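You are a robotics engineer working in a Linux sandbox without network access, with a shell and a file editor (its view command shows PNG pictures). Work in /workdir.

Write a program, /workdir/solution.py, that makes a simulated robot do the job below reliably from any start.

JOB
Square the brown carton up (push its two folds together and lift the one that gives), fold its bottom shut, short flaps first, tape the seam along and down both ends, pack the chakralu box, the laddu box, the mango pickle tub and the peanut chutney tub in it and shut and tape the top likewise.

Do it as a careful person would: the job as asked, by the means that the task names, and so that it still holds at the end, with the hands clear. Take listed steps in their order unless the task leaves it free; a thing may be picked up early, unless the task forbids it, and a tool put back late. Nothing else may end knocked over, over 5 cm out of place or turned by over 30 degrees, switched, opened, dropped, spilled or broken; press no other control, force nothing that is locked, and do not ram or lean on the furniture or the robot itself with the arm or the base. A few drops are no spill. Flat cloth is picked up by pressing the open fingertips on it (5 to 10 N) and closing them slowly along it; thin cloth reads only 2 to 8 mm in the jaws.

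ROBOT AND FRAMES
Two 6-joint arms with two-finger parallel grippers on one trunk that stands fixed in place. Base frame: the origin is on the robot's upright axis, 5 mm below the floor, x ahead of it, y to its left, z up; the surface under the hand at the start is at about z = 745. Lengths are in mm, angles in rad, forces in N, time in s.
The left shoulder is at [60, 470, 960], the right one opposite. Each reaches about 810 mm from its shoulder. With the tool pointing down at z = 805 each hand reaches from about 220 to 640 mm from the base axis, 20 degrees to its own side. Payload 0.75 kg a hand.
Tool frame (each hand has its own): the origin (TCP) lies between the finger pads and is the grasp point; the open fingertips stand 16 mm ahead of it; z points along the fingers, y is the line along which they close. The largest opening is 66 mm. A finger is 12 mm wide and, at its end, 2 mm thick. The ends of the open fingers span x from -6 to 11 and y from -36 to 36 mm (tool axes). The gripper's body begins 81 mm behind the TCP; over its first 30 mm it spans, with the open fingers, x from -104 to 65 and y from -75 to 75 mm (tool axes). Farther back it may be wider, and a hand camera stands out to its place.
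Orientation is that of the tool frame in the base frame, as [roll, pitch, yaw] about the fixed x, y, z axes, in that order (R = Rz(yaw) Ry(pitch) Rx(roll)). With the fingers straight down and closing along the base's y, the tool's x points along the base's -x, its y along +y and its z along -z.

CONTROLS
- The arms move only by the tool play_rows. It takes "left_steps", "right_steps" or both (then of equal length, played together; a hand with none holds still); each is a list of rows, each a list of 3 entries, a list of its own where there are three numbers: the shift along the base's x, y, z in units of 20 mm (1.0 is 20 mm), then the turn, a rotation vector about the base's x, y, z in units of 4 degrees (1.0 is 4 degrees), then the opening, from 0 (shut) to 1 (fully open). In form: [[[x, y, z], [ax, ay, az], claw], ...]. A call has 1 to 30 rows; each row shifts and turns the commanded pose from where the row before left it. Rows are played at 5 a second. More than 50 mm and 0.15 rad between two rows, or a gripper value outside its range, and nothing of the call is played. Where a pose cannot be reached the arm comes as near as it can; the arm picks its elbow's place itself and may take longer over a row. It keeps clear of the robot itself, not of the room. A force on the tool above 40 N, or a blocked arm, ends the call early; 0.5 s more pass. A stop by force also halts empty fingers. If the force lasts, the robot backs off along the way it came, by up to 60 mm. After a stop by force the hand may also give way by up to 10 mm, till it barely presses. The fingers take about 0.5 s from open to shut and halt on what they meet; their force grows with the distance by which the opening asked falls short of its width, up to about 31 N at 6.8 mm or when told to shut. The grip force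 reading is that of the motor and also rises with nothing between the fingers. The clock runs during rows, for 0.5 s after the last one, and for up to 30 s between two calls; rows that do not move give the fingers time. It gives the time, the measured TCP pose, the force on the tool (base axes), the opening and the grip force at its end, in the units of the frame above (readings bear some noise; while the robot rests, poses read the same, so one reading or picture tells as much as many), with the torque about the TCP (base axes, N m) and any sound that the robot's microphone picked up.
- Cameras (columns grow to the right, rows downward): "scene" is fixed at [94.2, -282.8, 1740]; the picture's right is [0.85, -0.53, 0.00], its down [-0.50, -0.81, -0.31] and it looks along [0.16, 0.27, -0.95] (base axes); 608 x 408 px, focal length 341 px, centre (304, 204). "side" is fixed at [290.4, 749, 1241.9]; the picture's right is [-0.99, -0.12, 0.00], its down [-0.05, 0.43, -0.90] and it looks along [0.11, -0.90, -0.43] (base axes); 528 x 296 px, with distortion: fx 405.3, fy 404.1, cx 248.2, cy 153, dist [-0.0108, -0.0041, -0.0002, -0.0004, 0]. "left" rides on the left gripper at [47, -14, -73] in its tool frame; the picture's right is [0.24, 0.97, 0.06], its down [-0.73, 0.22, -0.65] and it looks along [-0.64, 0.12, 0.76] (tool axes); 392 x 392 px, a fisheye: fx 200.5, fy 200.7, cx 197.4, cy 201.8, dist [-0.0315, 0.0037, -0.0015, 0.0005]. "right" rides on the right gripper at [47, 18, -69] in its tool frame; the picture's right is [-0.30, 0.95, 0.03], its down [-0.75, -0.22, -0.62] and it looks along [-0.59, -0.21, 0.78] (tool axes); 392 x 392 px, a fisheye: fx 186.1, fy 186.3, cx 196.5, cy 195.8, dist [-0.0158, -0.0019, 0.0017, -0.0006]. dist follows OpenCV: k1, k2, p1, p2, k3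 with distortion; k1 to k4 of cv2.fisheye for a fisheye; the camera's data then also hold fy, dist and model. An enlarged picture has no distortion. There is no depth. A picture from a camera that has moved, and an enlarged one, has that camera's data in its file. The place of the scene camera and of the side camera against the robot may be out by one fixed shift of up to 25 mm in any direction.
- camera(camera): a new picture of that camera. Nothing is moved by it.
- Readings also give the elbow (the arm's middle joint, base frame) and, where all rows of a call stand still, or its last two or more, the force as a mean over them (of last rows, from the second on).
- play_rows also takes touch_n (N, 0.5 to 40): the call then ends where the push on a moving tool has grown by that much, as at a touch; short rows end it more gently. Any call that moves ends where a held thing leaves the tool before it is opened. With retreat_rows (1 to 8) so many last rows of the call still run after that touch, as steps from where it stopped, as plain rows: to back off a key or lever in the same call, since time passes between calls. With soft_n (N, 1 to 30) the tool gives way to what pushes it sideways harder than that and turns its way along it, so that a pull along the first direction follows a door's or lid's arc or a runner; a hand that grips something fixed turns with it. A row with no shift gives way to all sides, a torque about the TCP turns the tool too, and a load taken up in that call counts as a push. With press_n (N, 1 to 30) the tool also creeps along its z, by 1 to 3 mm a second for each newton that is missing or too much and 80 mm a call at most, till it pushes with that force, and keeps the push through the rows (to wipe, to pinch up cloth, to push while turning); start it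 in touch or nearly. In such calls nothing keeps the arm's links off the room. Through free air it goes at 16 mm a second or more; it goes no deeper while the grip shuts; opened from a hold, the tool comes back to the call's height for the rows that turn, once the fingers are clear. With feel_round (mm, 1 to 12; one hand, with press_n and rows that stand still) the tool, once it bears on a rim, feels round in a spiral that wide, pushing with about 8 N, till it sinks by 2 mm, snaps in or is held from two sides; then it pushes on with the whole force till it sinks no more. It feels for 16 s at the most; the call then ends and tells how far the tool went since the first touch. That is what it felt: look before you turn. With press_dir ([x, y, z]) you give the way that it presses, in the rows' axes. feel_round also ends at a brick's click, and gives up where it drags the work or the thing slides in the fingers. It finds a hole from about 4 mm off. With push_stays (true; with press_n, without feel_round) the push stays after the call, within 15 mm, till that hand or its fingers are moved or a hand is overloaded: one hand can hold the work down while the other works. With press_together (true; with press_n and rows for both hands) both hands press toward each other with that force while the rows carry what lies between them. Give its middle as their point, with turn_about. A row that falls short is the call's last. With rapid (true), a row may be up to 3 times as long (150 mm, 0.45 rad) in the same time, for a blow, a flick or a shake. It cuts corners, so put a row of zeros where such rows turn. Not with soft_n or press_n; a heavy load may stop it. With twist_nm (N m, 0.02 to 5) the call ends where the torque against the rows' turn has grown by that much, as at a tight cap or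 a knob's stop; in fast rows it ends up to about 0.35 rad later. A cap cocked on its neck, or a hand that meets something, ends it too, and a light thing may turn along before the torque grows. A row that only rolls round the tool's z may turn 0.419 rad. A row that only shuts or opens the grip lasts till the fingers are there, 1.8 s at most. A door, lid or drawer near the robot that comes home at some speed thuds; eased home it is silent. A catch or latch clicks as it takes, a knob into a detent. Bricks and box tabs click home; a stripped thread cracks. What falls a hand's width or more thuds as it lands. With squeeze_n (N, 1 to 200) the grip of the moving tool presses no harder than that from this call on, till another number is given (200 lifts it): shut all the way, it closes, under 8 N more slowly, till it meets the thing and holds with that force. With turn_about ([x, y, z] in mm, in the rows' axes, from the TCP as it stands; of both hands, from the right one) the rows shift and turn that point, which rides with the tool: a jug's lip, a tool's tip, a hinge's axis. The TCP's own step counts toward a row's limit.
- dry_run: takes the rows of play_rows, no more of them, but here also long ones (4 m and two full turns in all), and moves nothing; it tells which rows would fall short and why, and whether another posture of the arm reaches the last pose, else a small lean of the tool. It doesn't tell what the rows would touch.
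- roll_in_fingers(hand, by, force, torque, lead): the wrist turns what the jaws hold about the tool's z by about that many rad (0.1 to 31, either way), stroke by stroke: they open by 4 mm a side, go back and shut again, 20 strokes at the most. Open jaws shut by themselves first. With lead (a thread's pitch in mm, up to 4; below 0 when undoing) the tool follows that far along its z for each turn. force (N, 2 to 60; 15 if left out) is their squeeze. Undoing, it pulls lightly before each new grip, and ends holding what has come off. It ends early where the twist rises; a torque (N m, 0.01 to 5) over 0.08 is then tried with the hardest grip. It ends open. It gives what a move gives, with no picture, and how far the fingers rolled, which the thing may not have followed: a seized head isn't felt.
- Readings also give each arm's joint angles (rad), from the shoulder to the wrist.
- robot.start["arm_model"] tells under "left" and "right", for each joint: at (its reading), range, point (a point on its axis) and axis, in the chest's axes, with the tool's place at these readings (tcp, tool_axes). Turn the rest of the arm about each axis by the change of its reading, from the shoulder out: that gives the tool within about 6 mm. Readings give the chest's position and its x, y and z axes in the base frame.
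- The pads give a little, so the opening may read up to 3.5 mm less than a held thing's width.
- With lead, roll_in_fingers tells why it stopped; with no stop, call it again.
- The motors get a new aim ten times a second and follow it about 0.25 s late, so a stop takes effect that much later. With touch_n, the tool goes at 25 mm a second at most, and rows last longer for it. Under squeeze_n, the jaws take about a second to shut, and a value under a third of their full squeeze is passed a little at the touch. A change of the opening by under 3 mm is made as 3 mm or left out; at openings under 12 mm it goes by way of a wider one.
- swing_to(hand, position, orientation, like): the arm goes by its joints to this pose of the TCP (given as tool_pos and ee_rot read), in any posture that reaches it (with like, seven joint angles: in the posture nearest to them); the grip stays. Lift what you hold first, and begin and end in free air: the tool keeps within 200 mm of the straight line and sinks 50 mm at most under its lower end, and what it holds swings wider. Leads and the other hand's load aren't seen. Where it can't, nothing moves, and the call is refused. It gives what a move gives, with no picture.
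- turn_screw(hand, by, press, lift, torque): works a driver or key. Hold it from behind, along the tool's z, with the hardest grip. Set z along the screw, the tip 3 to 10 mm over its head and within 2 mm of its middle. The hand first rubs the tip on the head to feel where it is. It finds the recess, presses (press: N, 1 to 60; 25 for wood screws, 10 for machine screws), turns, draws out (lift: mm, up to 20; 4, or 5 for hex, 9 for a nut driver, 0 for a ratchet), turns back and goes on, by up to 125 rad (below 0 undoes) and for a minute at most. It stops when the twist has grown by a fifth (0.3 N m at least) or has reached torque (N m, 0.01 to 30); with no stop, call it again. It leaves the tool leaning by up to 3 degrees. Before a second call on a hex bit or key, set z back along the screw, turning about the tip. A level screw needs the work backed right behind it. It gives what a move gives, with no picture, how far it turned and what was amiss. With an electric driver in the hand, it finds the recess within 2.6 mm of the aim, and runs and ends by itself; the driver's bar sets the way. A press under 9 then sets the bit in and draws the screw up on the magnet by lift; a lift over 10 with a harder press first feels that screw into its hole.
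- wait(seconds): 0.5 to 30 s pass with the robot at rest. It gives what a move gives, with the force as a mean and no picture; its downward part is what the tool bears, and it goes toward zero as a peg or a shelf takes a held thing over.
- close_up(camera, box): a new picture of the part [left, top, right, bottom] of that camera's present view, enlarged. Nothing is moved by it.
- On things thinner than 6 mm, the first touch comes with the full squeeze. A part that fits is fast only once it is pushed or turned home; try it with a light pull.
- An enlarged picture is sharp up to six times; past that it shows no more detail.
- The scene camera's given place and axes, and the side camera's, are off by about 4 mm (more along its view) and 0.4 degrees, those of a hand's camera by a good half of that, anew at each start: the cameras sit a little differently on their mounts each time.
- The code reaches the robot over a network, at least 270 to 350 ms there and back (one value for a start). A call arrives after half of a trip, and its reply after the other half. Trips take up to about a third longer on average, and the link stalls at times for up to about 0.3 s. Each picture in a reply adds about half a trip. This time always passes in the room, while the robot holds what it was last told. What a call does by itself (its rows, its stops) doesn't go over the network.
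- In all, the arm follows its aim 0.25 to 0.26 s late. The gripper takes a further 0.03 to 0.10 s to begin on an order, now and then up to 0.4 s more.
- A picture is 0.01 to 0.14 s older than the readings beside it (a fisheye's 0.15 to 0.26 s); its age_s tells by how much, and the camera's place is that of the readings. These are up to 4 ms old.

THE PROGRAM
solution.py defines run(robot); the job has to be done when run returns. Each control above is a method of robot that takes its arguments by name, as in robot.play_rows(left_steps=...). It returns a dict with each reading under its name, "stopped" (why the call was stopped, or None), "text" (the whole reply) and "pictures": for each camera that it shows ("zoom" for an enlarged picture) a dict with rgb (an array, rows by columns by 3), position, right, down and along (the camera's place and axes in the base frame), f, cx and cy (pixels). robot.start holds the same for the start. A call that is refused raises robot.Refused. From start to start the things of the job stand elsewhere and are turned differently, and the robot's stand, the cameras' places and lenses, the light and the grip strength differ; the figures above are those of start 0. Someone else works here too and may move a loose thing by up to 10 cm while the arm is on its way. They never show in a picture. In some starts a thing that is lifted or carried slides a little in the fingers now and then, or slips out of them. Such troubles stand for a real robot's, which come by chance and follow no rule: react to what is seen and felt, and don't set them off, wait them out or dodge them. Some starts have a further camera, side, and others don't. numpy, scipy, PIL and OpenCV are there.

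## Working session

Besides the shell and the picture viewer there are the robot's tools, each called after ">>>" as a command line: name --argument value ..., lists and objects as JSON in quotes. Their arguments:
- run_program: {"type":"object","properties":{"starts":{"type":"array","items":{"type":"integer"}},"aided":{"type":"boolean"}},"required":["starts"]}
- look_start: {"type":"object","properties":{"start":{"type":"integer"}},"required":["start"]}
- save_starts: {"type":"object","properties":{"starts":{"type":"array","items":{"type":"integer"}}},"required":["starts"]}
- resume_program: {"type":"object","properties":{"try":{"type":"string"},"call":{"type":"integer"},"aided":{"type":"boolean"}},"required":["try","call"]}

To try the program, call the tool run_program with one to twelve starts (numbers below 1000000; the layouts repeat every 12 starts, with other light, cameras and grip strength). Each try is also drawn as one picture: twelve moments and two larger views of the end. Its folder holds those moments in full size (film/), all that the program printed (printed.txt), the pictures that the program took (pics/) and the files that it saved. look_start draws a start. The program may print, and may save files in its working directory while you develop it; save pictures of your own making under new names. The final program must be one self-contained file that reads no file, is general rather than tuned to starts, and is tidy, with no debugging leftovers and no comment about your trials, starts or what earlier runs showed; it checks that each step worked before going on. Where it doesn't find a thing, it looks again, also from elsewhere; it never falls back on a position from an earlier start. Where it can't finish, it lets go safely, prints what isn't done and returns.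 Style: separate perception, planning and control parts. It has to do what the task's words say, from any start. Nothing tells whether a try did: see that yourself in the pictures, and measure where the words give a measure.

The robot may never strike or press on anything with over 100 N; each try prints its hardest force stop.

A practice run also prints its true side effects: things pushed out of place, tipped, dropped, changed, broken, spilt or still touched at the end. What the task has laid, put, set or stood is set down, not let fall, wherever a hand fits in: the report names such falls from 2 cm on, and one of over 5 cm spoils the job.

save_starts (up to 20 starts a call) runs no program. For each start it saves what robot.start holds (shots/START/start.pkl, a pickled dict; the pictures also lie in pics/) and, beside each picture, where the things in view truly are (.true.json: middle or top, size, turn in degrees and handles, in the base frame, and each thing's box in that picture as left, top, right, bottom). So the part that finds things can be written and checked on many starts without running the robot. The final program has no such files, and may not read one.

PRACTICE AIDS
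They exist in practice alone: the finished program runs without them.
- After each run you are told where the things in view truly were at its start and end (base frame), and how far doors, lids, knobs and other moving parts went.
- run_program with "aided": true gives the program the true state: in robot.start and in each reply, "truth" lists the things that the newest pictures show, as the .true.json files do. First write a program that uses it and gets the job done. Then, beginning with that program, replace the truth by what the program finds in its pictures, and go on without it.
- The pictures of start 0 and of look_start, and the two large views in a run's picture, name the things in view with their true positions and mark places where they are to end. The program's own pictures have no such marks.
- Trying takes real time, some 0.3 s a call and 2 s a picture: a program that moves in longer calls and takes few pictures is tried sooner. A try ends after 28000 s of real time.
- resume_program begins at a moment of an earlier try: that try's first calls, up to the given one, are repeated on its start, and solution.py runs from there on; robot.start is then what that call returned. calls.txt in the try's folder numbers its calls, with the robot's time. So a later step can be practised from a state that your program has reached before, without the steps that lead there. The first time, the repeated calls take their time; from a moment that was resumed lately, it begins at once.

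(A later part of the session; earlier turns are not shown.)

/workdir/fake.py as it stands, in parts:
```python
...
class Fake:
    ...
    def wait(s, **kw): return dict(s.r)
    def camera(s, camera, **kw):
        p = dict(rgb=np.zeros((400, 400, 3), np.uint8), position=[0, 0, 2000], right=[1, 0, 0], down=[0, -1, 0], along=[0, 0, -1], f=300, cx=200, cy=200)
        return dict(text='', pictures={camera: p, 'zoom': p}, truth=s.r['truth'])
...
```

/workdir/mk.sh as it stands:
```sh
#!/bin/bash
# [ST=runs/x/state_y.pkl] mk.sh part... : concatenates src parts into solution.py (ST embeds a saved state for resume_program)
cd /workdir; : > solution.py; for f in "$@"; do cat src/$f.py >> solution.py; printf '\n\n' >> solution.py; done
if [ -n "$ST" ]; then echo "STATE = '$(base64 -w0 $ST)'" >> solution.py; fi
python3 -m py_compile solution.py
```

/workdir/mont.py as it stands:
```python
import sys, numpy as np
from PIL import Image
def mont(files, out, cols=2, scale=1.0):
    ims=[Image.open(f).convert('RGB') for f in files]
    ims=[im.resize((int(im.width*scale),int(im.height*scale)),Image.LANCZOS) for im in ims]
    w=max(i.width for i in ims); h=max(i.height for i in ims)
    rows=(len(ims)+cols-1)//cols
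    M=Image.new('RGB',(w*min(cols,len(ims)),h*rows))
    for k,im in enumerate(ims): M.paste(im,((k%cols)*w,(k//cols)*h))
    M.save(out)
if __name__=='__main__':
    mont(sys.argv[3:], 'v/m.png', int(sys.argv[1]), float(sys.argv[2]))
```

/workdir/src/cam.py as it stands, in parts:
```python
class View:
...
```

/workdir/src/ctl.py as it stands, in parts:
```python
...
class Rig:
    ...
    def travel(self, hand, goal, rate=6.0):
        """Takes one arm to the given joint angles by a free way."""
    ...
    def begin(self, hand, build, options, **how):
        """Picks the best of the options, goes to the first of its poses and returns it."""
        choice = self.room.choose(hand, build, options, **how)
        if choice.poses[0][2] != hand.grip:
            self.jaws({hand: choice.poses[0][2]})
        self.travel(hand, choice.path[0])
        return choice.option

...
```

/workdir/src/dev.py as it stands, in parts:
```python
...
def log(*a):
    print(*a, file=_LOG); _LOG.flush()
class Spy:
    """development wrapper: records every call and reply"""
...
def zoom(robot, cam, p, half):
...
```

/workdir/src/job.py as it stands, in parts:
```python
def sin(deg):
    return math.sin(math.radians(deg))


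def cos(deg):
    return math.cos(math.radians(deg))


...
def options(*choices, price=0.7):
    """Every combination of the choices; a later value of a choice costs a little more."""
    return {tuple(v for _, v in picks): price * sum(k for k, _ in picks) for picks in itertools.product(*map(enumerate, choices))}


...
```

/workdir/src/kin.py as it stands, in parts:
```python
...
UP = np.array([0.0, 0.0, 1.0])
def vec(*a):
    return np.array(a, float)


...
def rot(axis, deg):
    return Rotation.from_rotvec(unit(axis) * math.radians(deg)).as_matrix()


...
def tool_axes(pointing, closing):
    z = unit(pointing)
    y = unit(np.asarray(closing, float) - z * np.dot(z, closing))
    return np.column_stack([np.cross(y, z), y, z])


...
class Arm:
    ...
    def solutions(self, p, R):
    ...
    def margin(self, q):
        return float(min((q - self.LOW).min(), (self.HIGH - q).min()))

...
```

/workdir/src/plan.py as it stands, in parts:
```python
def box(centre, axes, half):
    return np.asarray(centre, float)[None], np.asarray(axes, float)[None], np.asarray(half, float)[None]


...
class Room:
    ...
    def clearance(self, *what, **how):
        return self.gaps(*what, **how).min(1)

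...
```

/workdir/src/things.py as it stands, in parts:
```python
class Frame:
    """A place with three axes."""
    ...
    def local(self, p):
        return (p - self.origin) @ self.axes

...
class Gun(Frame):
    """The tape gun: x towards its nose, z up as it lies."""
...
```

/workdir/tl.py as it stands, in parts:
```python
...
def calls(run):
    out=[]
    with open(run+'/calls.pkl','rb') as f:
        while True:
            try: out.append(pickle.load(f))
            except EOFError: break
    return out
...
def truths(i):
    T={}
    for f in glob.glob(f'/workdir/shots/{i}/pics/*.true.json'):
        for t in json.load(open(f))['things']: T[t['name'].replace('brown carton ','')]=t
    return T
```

View /workdir/v/m.png

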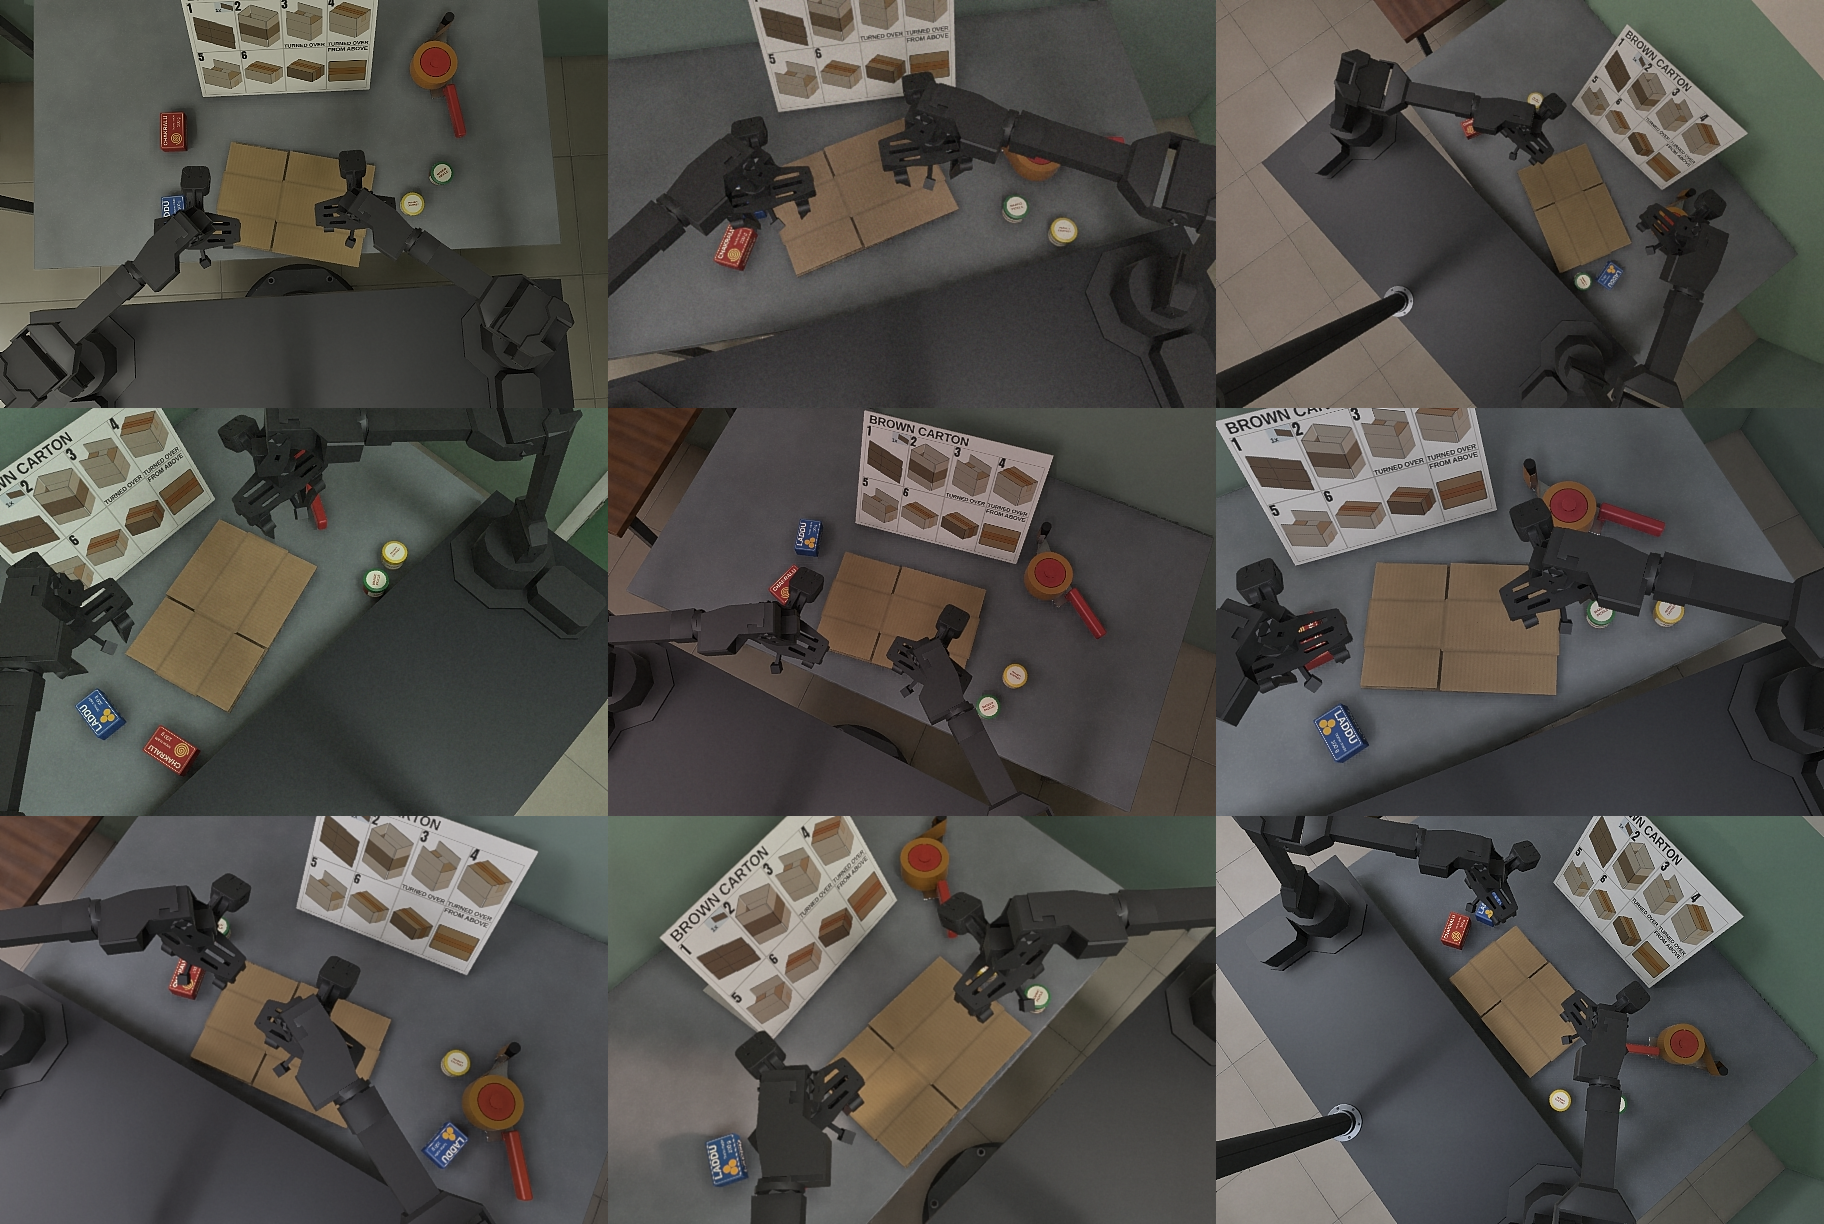

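```bash
cd /workdir && python3 - <<'E'
import glob
from mont import mont
from PIL import Image
f=lambda r,k: sorted(glob.glob(f'runs/{r}_start11/pics/*zoom*.png'))[k]
fs=[f('050',0),f('050',1),f('053',-1),f('066',0),f('066',-1),f('068',-1)]
print([(x,Image.open(x).size) for x in fs])
mont(fs,'v/m.png',3,0.8)
E
```

```text
[('runs/050_start11/pics/030_zoom.png', (528, 296)), ('runs/050_start11/pics/031_zoom.png', (608, 408)), ('runs/053_start11/pics/118_zoom.png', (608, 408)), ('runs/066_start11/pics/218_zoom.png', (608, 408)), ('runs/066_start11/pics/244_zoom.png', (608, 408)), ('runs/068_start11/pics/439_zoom.png', (608, 408))]
```

View /workdir/v/m.png

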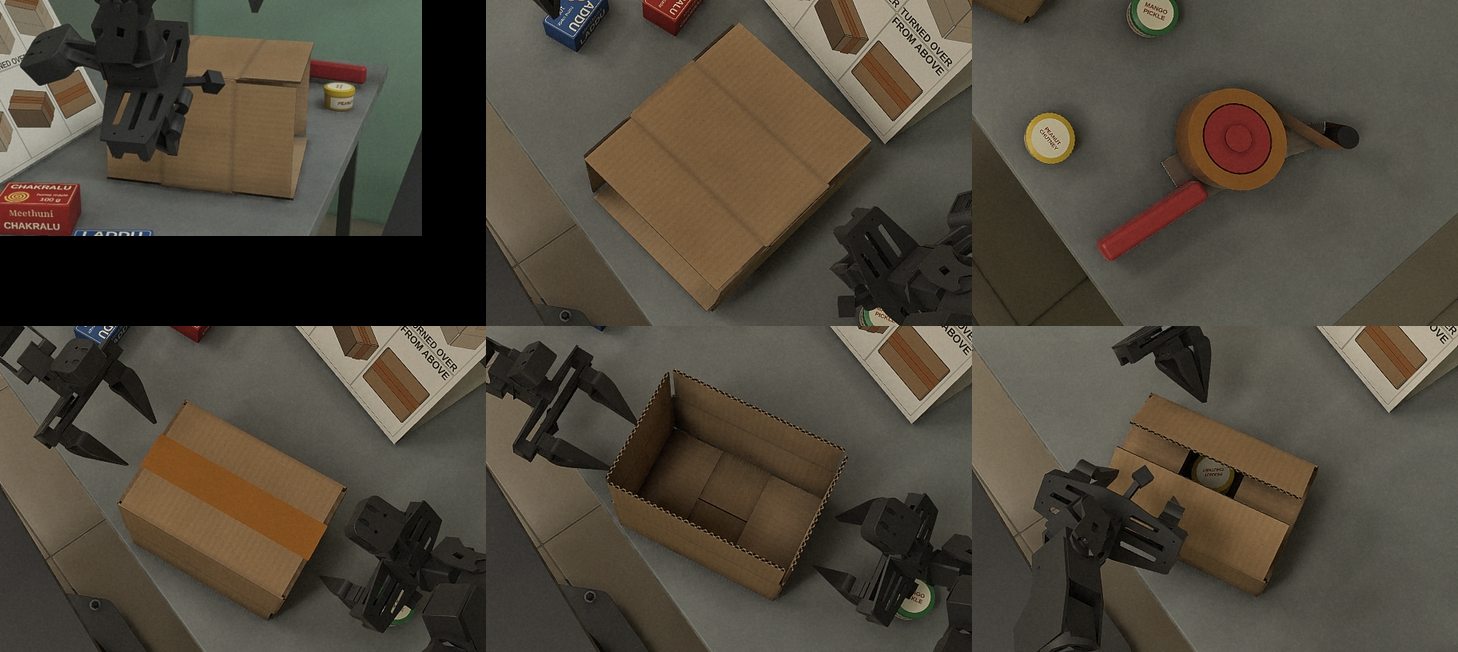

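```bash
cd /workdir && python3 - <<'E'
from tl import *
s=pickle.load(open('shots/0/start.pkl','rb'))
print({k:v for k,v in s['pictures']['left'].items() if k!='rgb'})
print(s['left_tool_pos'],s['left_ee_rot'],s['left_joint angles'])
C=calls('runs/072_start11')
for c in C:
    if c[1] in('camera','close_up'): print(c[1],c[2],[k for k in c[3]],c[3]['pictures']); 
    if c[1]=='camera': break
print([k for k in C[1][3]], C[1][3]['pictures'])
for i in range(12):
    T=truths(i)
    print(i,'carton',T['brown carton']['centre'][:2],T['brown carton']['yaw'],*[ (n[:3],[int(x) for x in T[n]['centre'][:2]]) for n in ('chakralu box','laddu box','mango pickle tub','peanut chutney tub','red tape gun') if n in T], T['red tape gun']['yaw'])
E
```

```text
{'position': array([ 301.2,   55.4, 1078.6]), 'right': array([-0.2,  1. , -0. ]), 'down': array([0.7, 0.2, 0.6]), 'along': array([ 0.6,  0.1, -0.8]), 'f': 200.5, 'cx': 197.4, 'cy': 201.8, 'fy': 200.7, 'dist': array([-0.,  0., -0.,  0.]), 'model': 'fisheye', 'age_s': 0.213}
[346.8, 71.2, 1004.9] [3.131, -0.009, -3.141] [0.946, 0.492, 0.0, 1.051, 0.002, 1.613, 0.946]
close_up {'camera': 'scene', 'box': [357, 243, 493, 379]} ['stopped', 'text', '3.00 times; it has an f, cx and cy of its own', 'truth', 'pictures'] {'zoom': {'position': array([ 219.2, -253.6, 1732.7]), 'right': array([ 0.8, -0.5,  0. ]), 'down': array([-0.5, -0.8, -0.3]), 'along': array([ 0.2,  0.2, -1. ]), 'f': 1037.0, 'cx': -59.0, 'cy': -117.0, 'age_s': 0.053}}
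close_up {'camera': 'scene', 'box': [252, 129, 398, 274]} ['stopped', 'text', '2.81 times; it has an f, cx and cy of its own', 'truth', 'pictures'] {'zoom': {'position': array([ 219.2, -253.6, 1732.7]), 'right': array([ 0.8, -0.5,  0. ]), 'down': array([-0.5, -0.8, -0.3]), 'along': array([ 0.2,  0.2, -1. ]), 'f': 972.6, 'cx': 244.9, 'cy': 211.0, 'age_s': 0.049}}
close_up {'camera': 'scene', 'box': [352, 162, 493, 303]} ['stopped', 'text', '2.89 times; it has an f, cx and cy of its own', 'truth', 'pictures'] {'zoom': {'position': array([ 219.2, -253.6, 1732.7]), 'right': array([ 0.8, -0.5,  0. ]), 'down': array([-0.5, -0.8, -0.3]), 'along': array([ 0.2,  0.2, -1. ]), 'f': 1000.2, 'cx': -38.9, 'cy': 121.5, 'age_s': 0.035}}
close_up {'camera': 'scene', 'box': [252, 129, 398, 274]} ['stopped', 'text', '2.81 times; it has an f, cx and cy of its own', 'truth', 'pictures'] {'zoom': {'position': array([ 219.2, -253.6, 1732.7]), 'right': array([ 0.8, -0.5,  0. ]), 'down': array([-0.5, -0.8, -0.3]), 'along': array([ 0.2,  0.2, -1. ]), 'f': 972.6, 'cx': 244.9, 'cy': 211.0, 'age_s': 0.05}}
close_up {'camera': 'scene', 'box': [252, 129, 397, 275]} ['stopped', 'text', '2.79 times; it has an f, cx and cy of its own', 'truth', 'pictures'] {'zoom': {'position': array([ 219.2, -253.6, 1732.7]), 'right': array([ 0.8, -0.5,  0. ]), 'down': array([-0.5, -0.8, -0.3]), 'along': array([ 0.2,  0.2, -1. ]), 'f': 965.9, 'cx': 246.7, 'cy': 209.6, 'age_s': 0.052}}
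close_up {'camera': 'scene', 'box': [252, 129, 397, 275]} ['stopped', 'text', '2.79 times; it has an f, cx and cy of its own', 'truth', 'pictures'] {'zoom': {'position': array([ 219.2, -253.6, 1732.7]), 'right': array([ 0.8, -0.5,  0. ]), 'down': array([-0.5, -0.8, -0.3]), 'along': array([ 0.2,  0.2, -1. ]), 'f': 965.9, 'cx': 246.7, 'cy': 209.6, 'age_s': 0.046}}
close_up {'camera': 'scene', 'box': [252, 129, 397, 275]} ['stopped', 'text', '2.79 times; it has an f, cx and cy of its own', 'truth', 'pictures'] {'zoom': {'position': array([ 219.2, -253.6, 1732.7]), 'right': array([ 0.8, -0.5,  0. ]), 'down': array([-0.5, -0.8, -0.3]), 'along': array([ 0.2,  0.2, -1. ]), 'f': 965.9, 'cx': 246.7, 'cy': 209.6, 'age_s': 0.042}}
close_up {'camera': 'side', 'box': [203, 72, 370, 239]} ['stopped', 'text', '1.78 times; it has an f, cx and cy of its own', 'truth', 'pictures'] {'zoom': {'position': array([ 102.7,  802.9, 1129.4]), 'right': array([-0.9, -0.4,  0. ]), 'down': array([-0.1,  0.3, -1. ]), 'along': array([ 0.4, -0.9, -0.3]), 'f': 716.7, 'cx': 201.6, 'cy': 141.3, 'age_s': 0.037}}
close_up {'camera': 'scene', 'box': [252, 129, 397, 275]} ['stopped', 'text', '2.79 times; it has an f, cx and cy of its own', 'truth', 'pictures'] {'zoom': {'position': array([ 219.2, -253.6, 1732.7]), 'right': array([ 0.8, -0.5,  0. ]), 'down': array([-0.5, -0.8, -0.3]), 'along': array([ 0.2,  0.2, -1. ]), 'f': 965.9, 'cx': 246.7, 'cy': 209.6, 'age_s': 0.033}}
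close_up {'camera': 'scene', 'box': [360, 249, 496, 385]} ['stopped', 'text', '3.00 times; it has an f, cx and cy of its own', 'truth', 'pictures'] {'zoom': {'position': array([ 219.2, -253.6, 1732.7]), 'right': array([ 0.8, -0.5,  0. ]), 'down': array([-0.5, -0.8, -0.3]), 'along': array([ 0.2,  0.2, -1. ]), 'f': 1037.0, 'cx': -68.0, 'cy': -135.0, 'age_s': 0.034}}
close_up {'camera': 'scene', 'box': [252, 129, 397, 275]} ['stopped', 'text', '2.79 times; it has an f, cx and cy of its own', 'truth', 'pictures'] {'zoom': {'position': array([ 219.2, -253.6, 1732.7]), 'right': array([ 0.8, -0.5,  0. ]), 'down': array([-0.5, -0.8, -0.3]), 'along': array([ 0.2,  0.2, -1. ]), 'f': 965.9, 'cx': 246.7, 'cy': 209.6, 'age_s': 0.03}}
camera {'camera': 'left'} ['stopped', 'text', 'taken', 'truth', 'pictures'] {'left': {'position': array([238.5, 133.8, 855.4]), 'right': array([ 0.7,  0.7, -0.1]), 'down': array([0.2, 0. , 1. ]), 'along': array([ 0.7, -0.7, -0.1]), 'f': 198.1, 'cx': 207.8, 'cy': 192.8, 'fy': 198.3, 'dist': array([-0., -0.,  0.,  0.]), 'model': 'fisheye', 'age_s': 0.226}}
['stopped', 'text', 't', 'left_tool_pos', 'left_ee_rot', 'left_ft_force', 'left_moment', 'left_gripper_width', 'left_grasp_force', 'left_joint angles', 'left_elbow', 'right_tool_pos', 'right_ee_rot', 'right_ft_force', 'right_moment', 'right_gripper_width', 'right_grasp_force', 'right_joint angles', 'right_elbow', "right joints allow a turn about the tool's z of", 'chest position', 'chest axes', 'truth', 'pictures'] {}
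0 carton [362.0, -12.0] -93.0 ('cha', [543, 200]) ('lad', [318, 220]) ('man', [238, -368]) ('pea', [361, -332]) ('red', [429, -516]) -39.0Traceback (most recent call last):
  File "<stdin>", line 12, in <module>
KeyError: 'red tape gun'
```

```bash
cd /workdir && cat > src/e1.py <<'E'
PARK = np.radians([-30, -50, 140, 0, 80, 0])
def viewpoints(room, hand, mount, target, count):
    found = []
    for azimuth, slope, roll, distance in itertools.product(range(0, 360, 45), (50, 75), range(0, 360, 40), (240, 310)):
        sight = rot(UP, azimuth) @ vec(cos(slope), 0, -sin(slope))
        R = tool_axes(sight, UP) @ rot(UP, roll) @ mount.axes.T
        found += [q for q in hand.arm.solutions(target - sight * distance - R @ mount.origin, R) if hand.arm.margin(q) > 0.25 and abs(q[4]) > 0.35 and abs(q[3]) < 1.9 and q[2] > 0.8]
    found = np.array(found); found = found[room.clearance(hand, found) > 25]
    picked = [hand.aim]
    for _ in range(count):
        picked.append(found[np.linalg.norm((found[:, None] - picked) * vec(2, 2, 2, 1, 1, 0.6), axis=2).min(1).argmax()])
    order = [picked.pop(0)]
    while picked:
        order.append(picked.pop(int(np.abs(np.array(picked) - order[-1]).sum(1).argmin())))
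    log(hand.name, len(found), np.degrees(order).round())
    return order[1:]
def run(robot):
    robot = Spy(robot); robot.cams = {}; rig = Rig(robot)
    W = rig.room.things
    W['table'] = box((600, 0, 760), np.eye(3), (500, 900, 50)); W['leaflet'] = box((800, 0, 880), np.eye(3), (150, 450, 130))
    mounts = {}
    for h in rig.hands:
        v = View(robot.start['pictures'][h.name]); t = Frame(*h.pose); mounts[h] = Frame(t.local(v.origin), t.axes.T @ v.axes)
        rig.travel(h, PARK)
    zoom(robot, 'scene', vec(450, -80, 745), 330)
    for n in ('chakralu box', 'laddu box', 'mango pickle tub', 'peanut chutney tub'):
        if n in robot.T: zoom(robot, 'scene', np.array(robot.T[n]['centre']), 100)
    if 'red tape gun' in robot.T: zoom(robot, 'scene', np.array(robot.T['red tape gun']['centre']), 200)
    t = robot.T['brown carton']; c = np.array(t['centre']) + rot(UP, t['yaw']) @ vec(75, 0, 0)
    zoom(robot, 'scene', c, 240)
    for h in rig.hands:
        for q in viewpoints(rig.room, h, mounts[h], c, 14):
            try:
                rig.travel(h, q)
            except Failed as e:
                log(e); continue
            rig.wait(); robot.camera(camera=h.name)
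        for n in ('chakralu box', 'laddu box', 'mango pickle tub', 'peanut chutney tub', 'red tape gun'):
            t = robot.T[n]; p = np.array(t['centre']); A = rot(UP, t['yaw'])
            if p[1] * h.arm.side < 0: continue
            if 'gun' in n:
                build = lambda a: [(p + A @ Gun.GRIP + 80 * UP, A @ rot(UP, a) @ Gun.HELD, 1.0)]; opts = (0,)
            else:
                build = lambda a: [(p + 90 * UP, A @ rot(UP, a) @ rot(X, 26) @ tool_axes(-UP, -X), 1.0)]; opts = (90, -90)
            try:
                rig.begin(h, build, options(opts), skip=('table',)); rig.wait(); robot.camera(camera=h.name)
            except Failed as e:
                log(n, e)
        rig.travel(h, PARK)
    zoom(robot, 'scene', c, 240)
E
./mk.sh kin cam model plan things ctl job dev truth e1; echo ok
```

```text
ok
```

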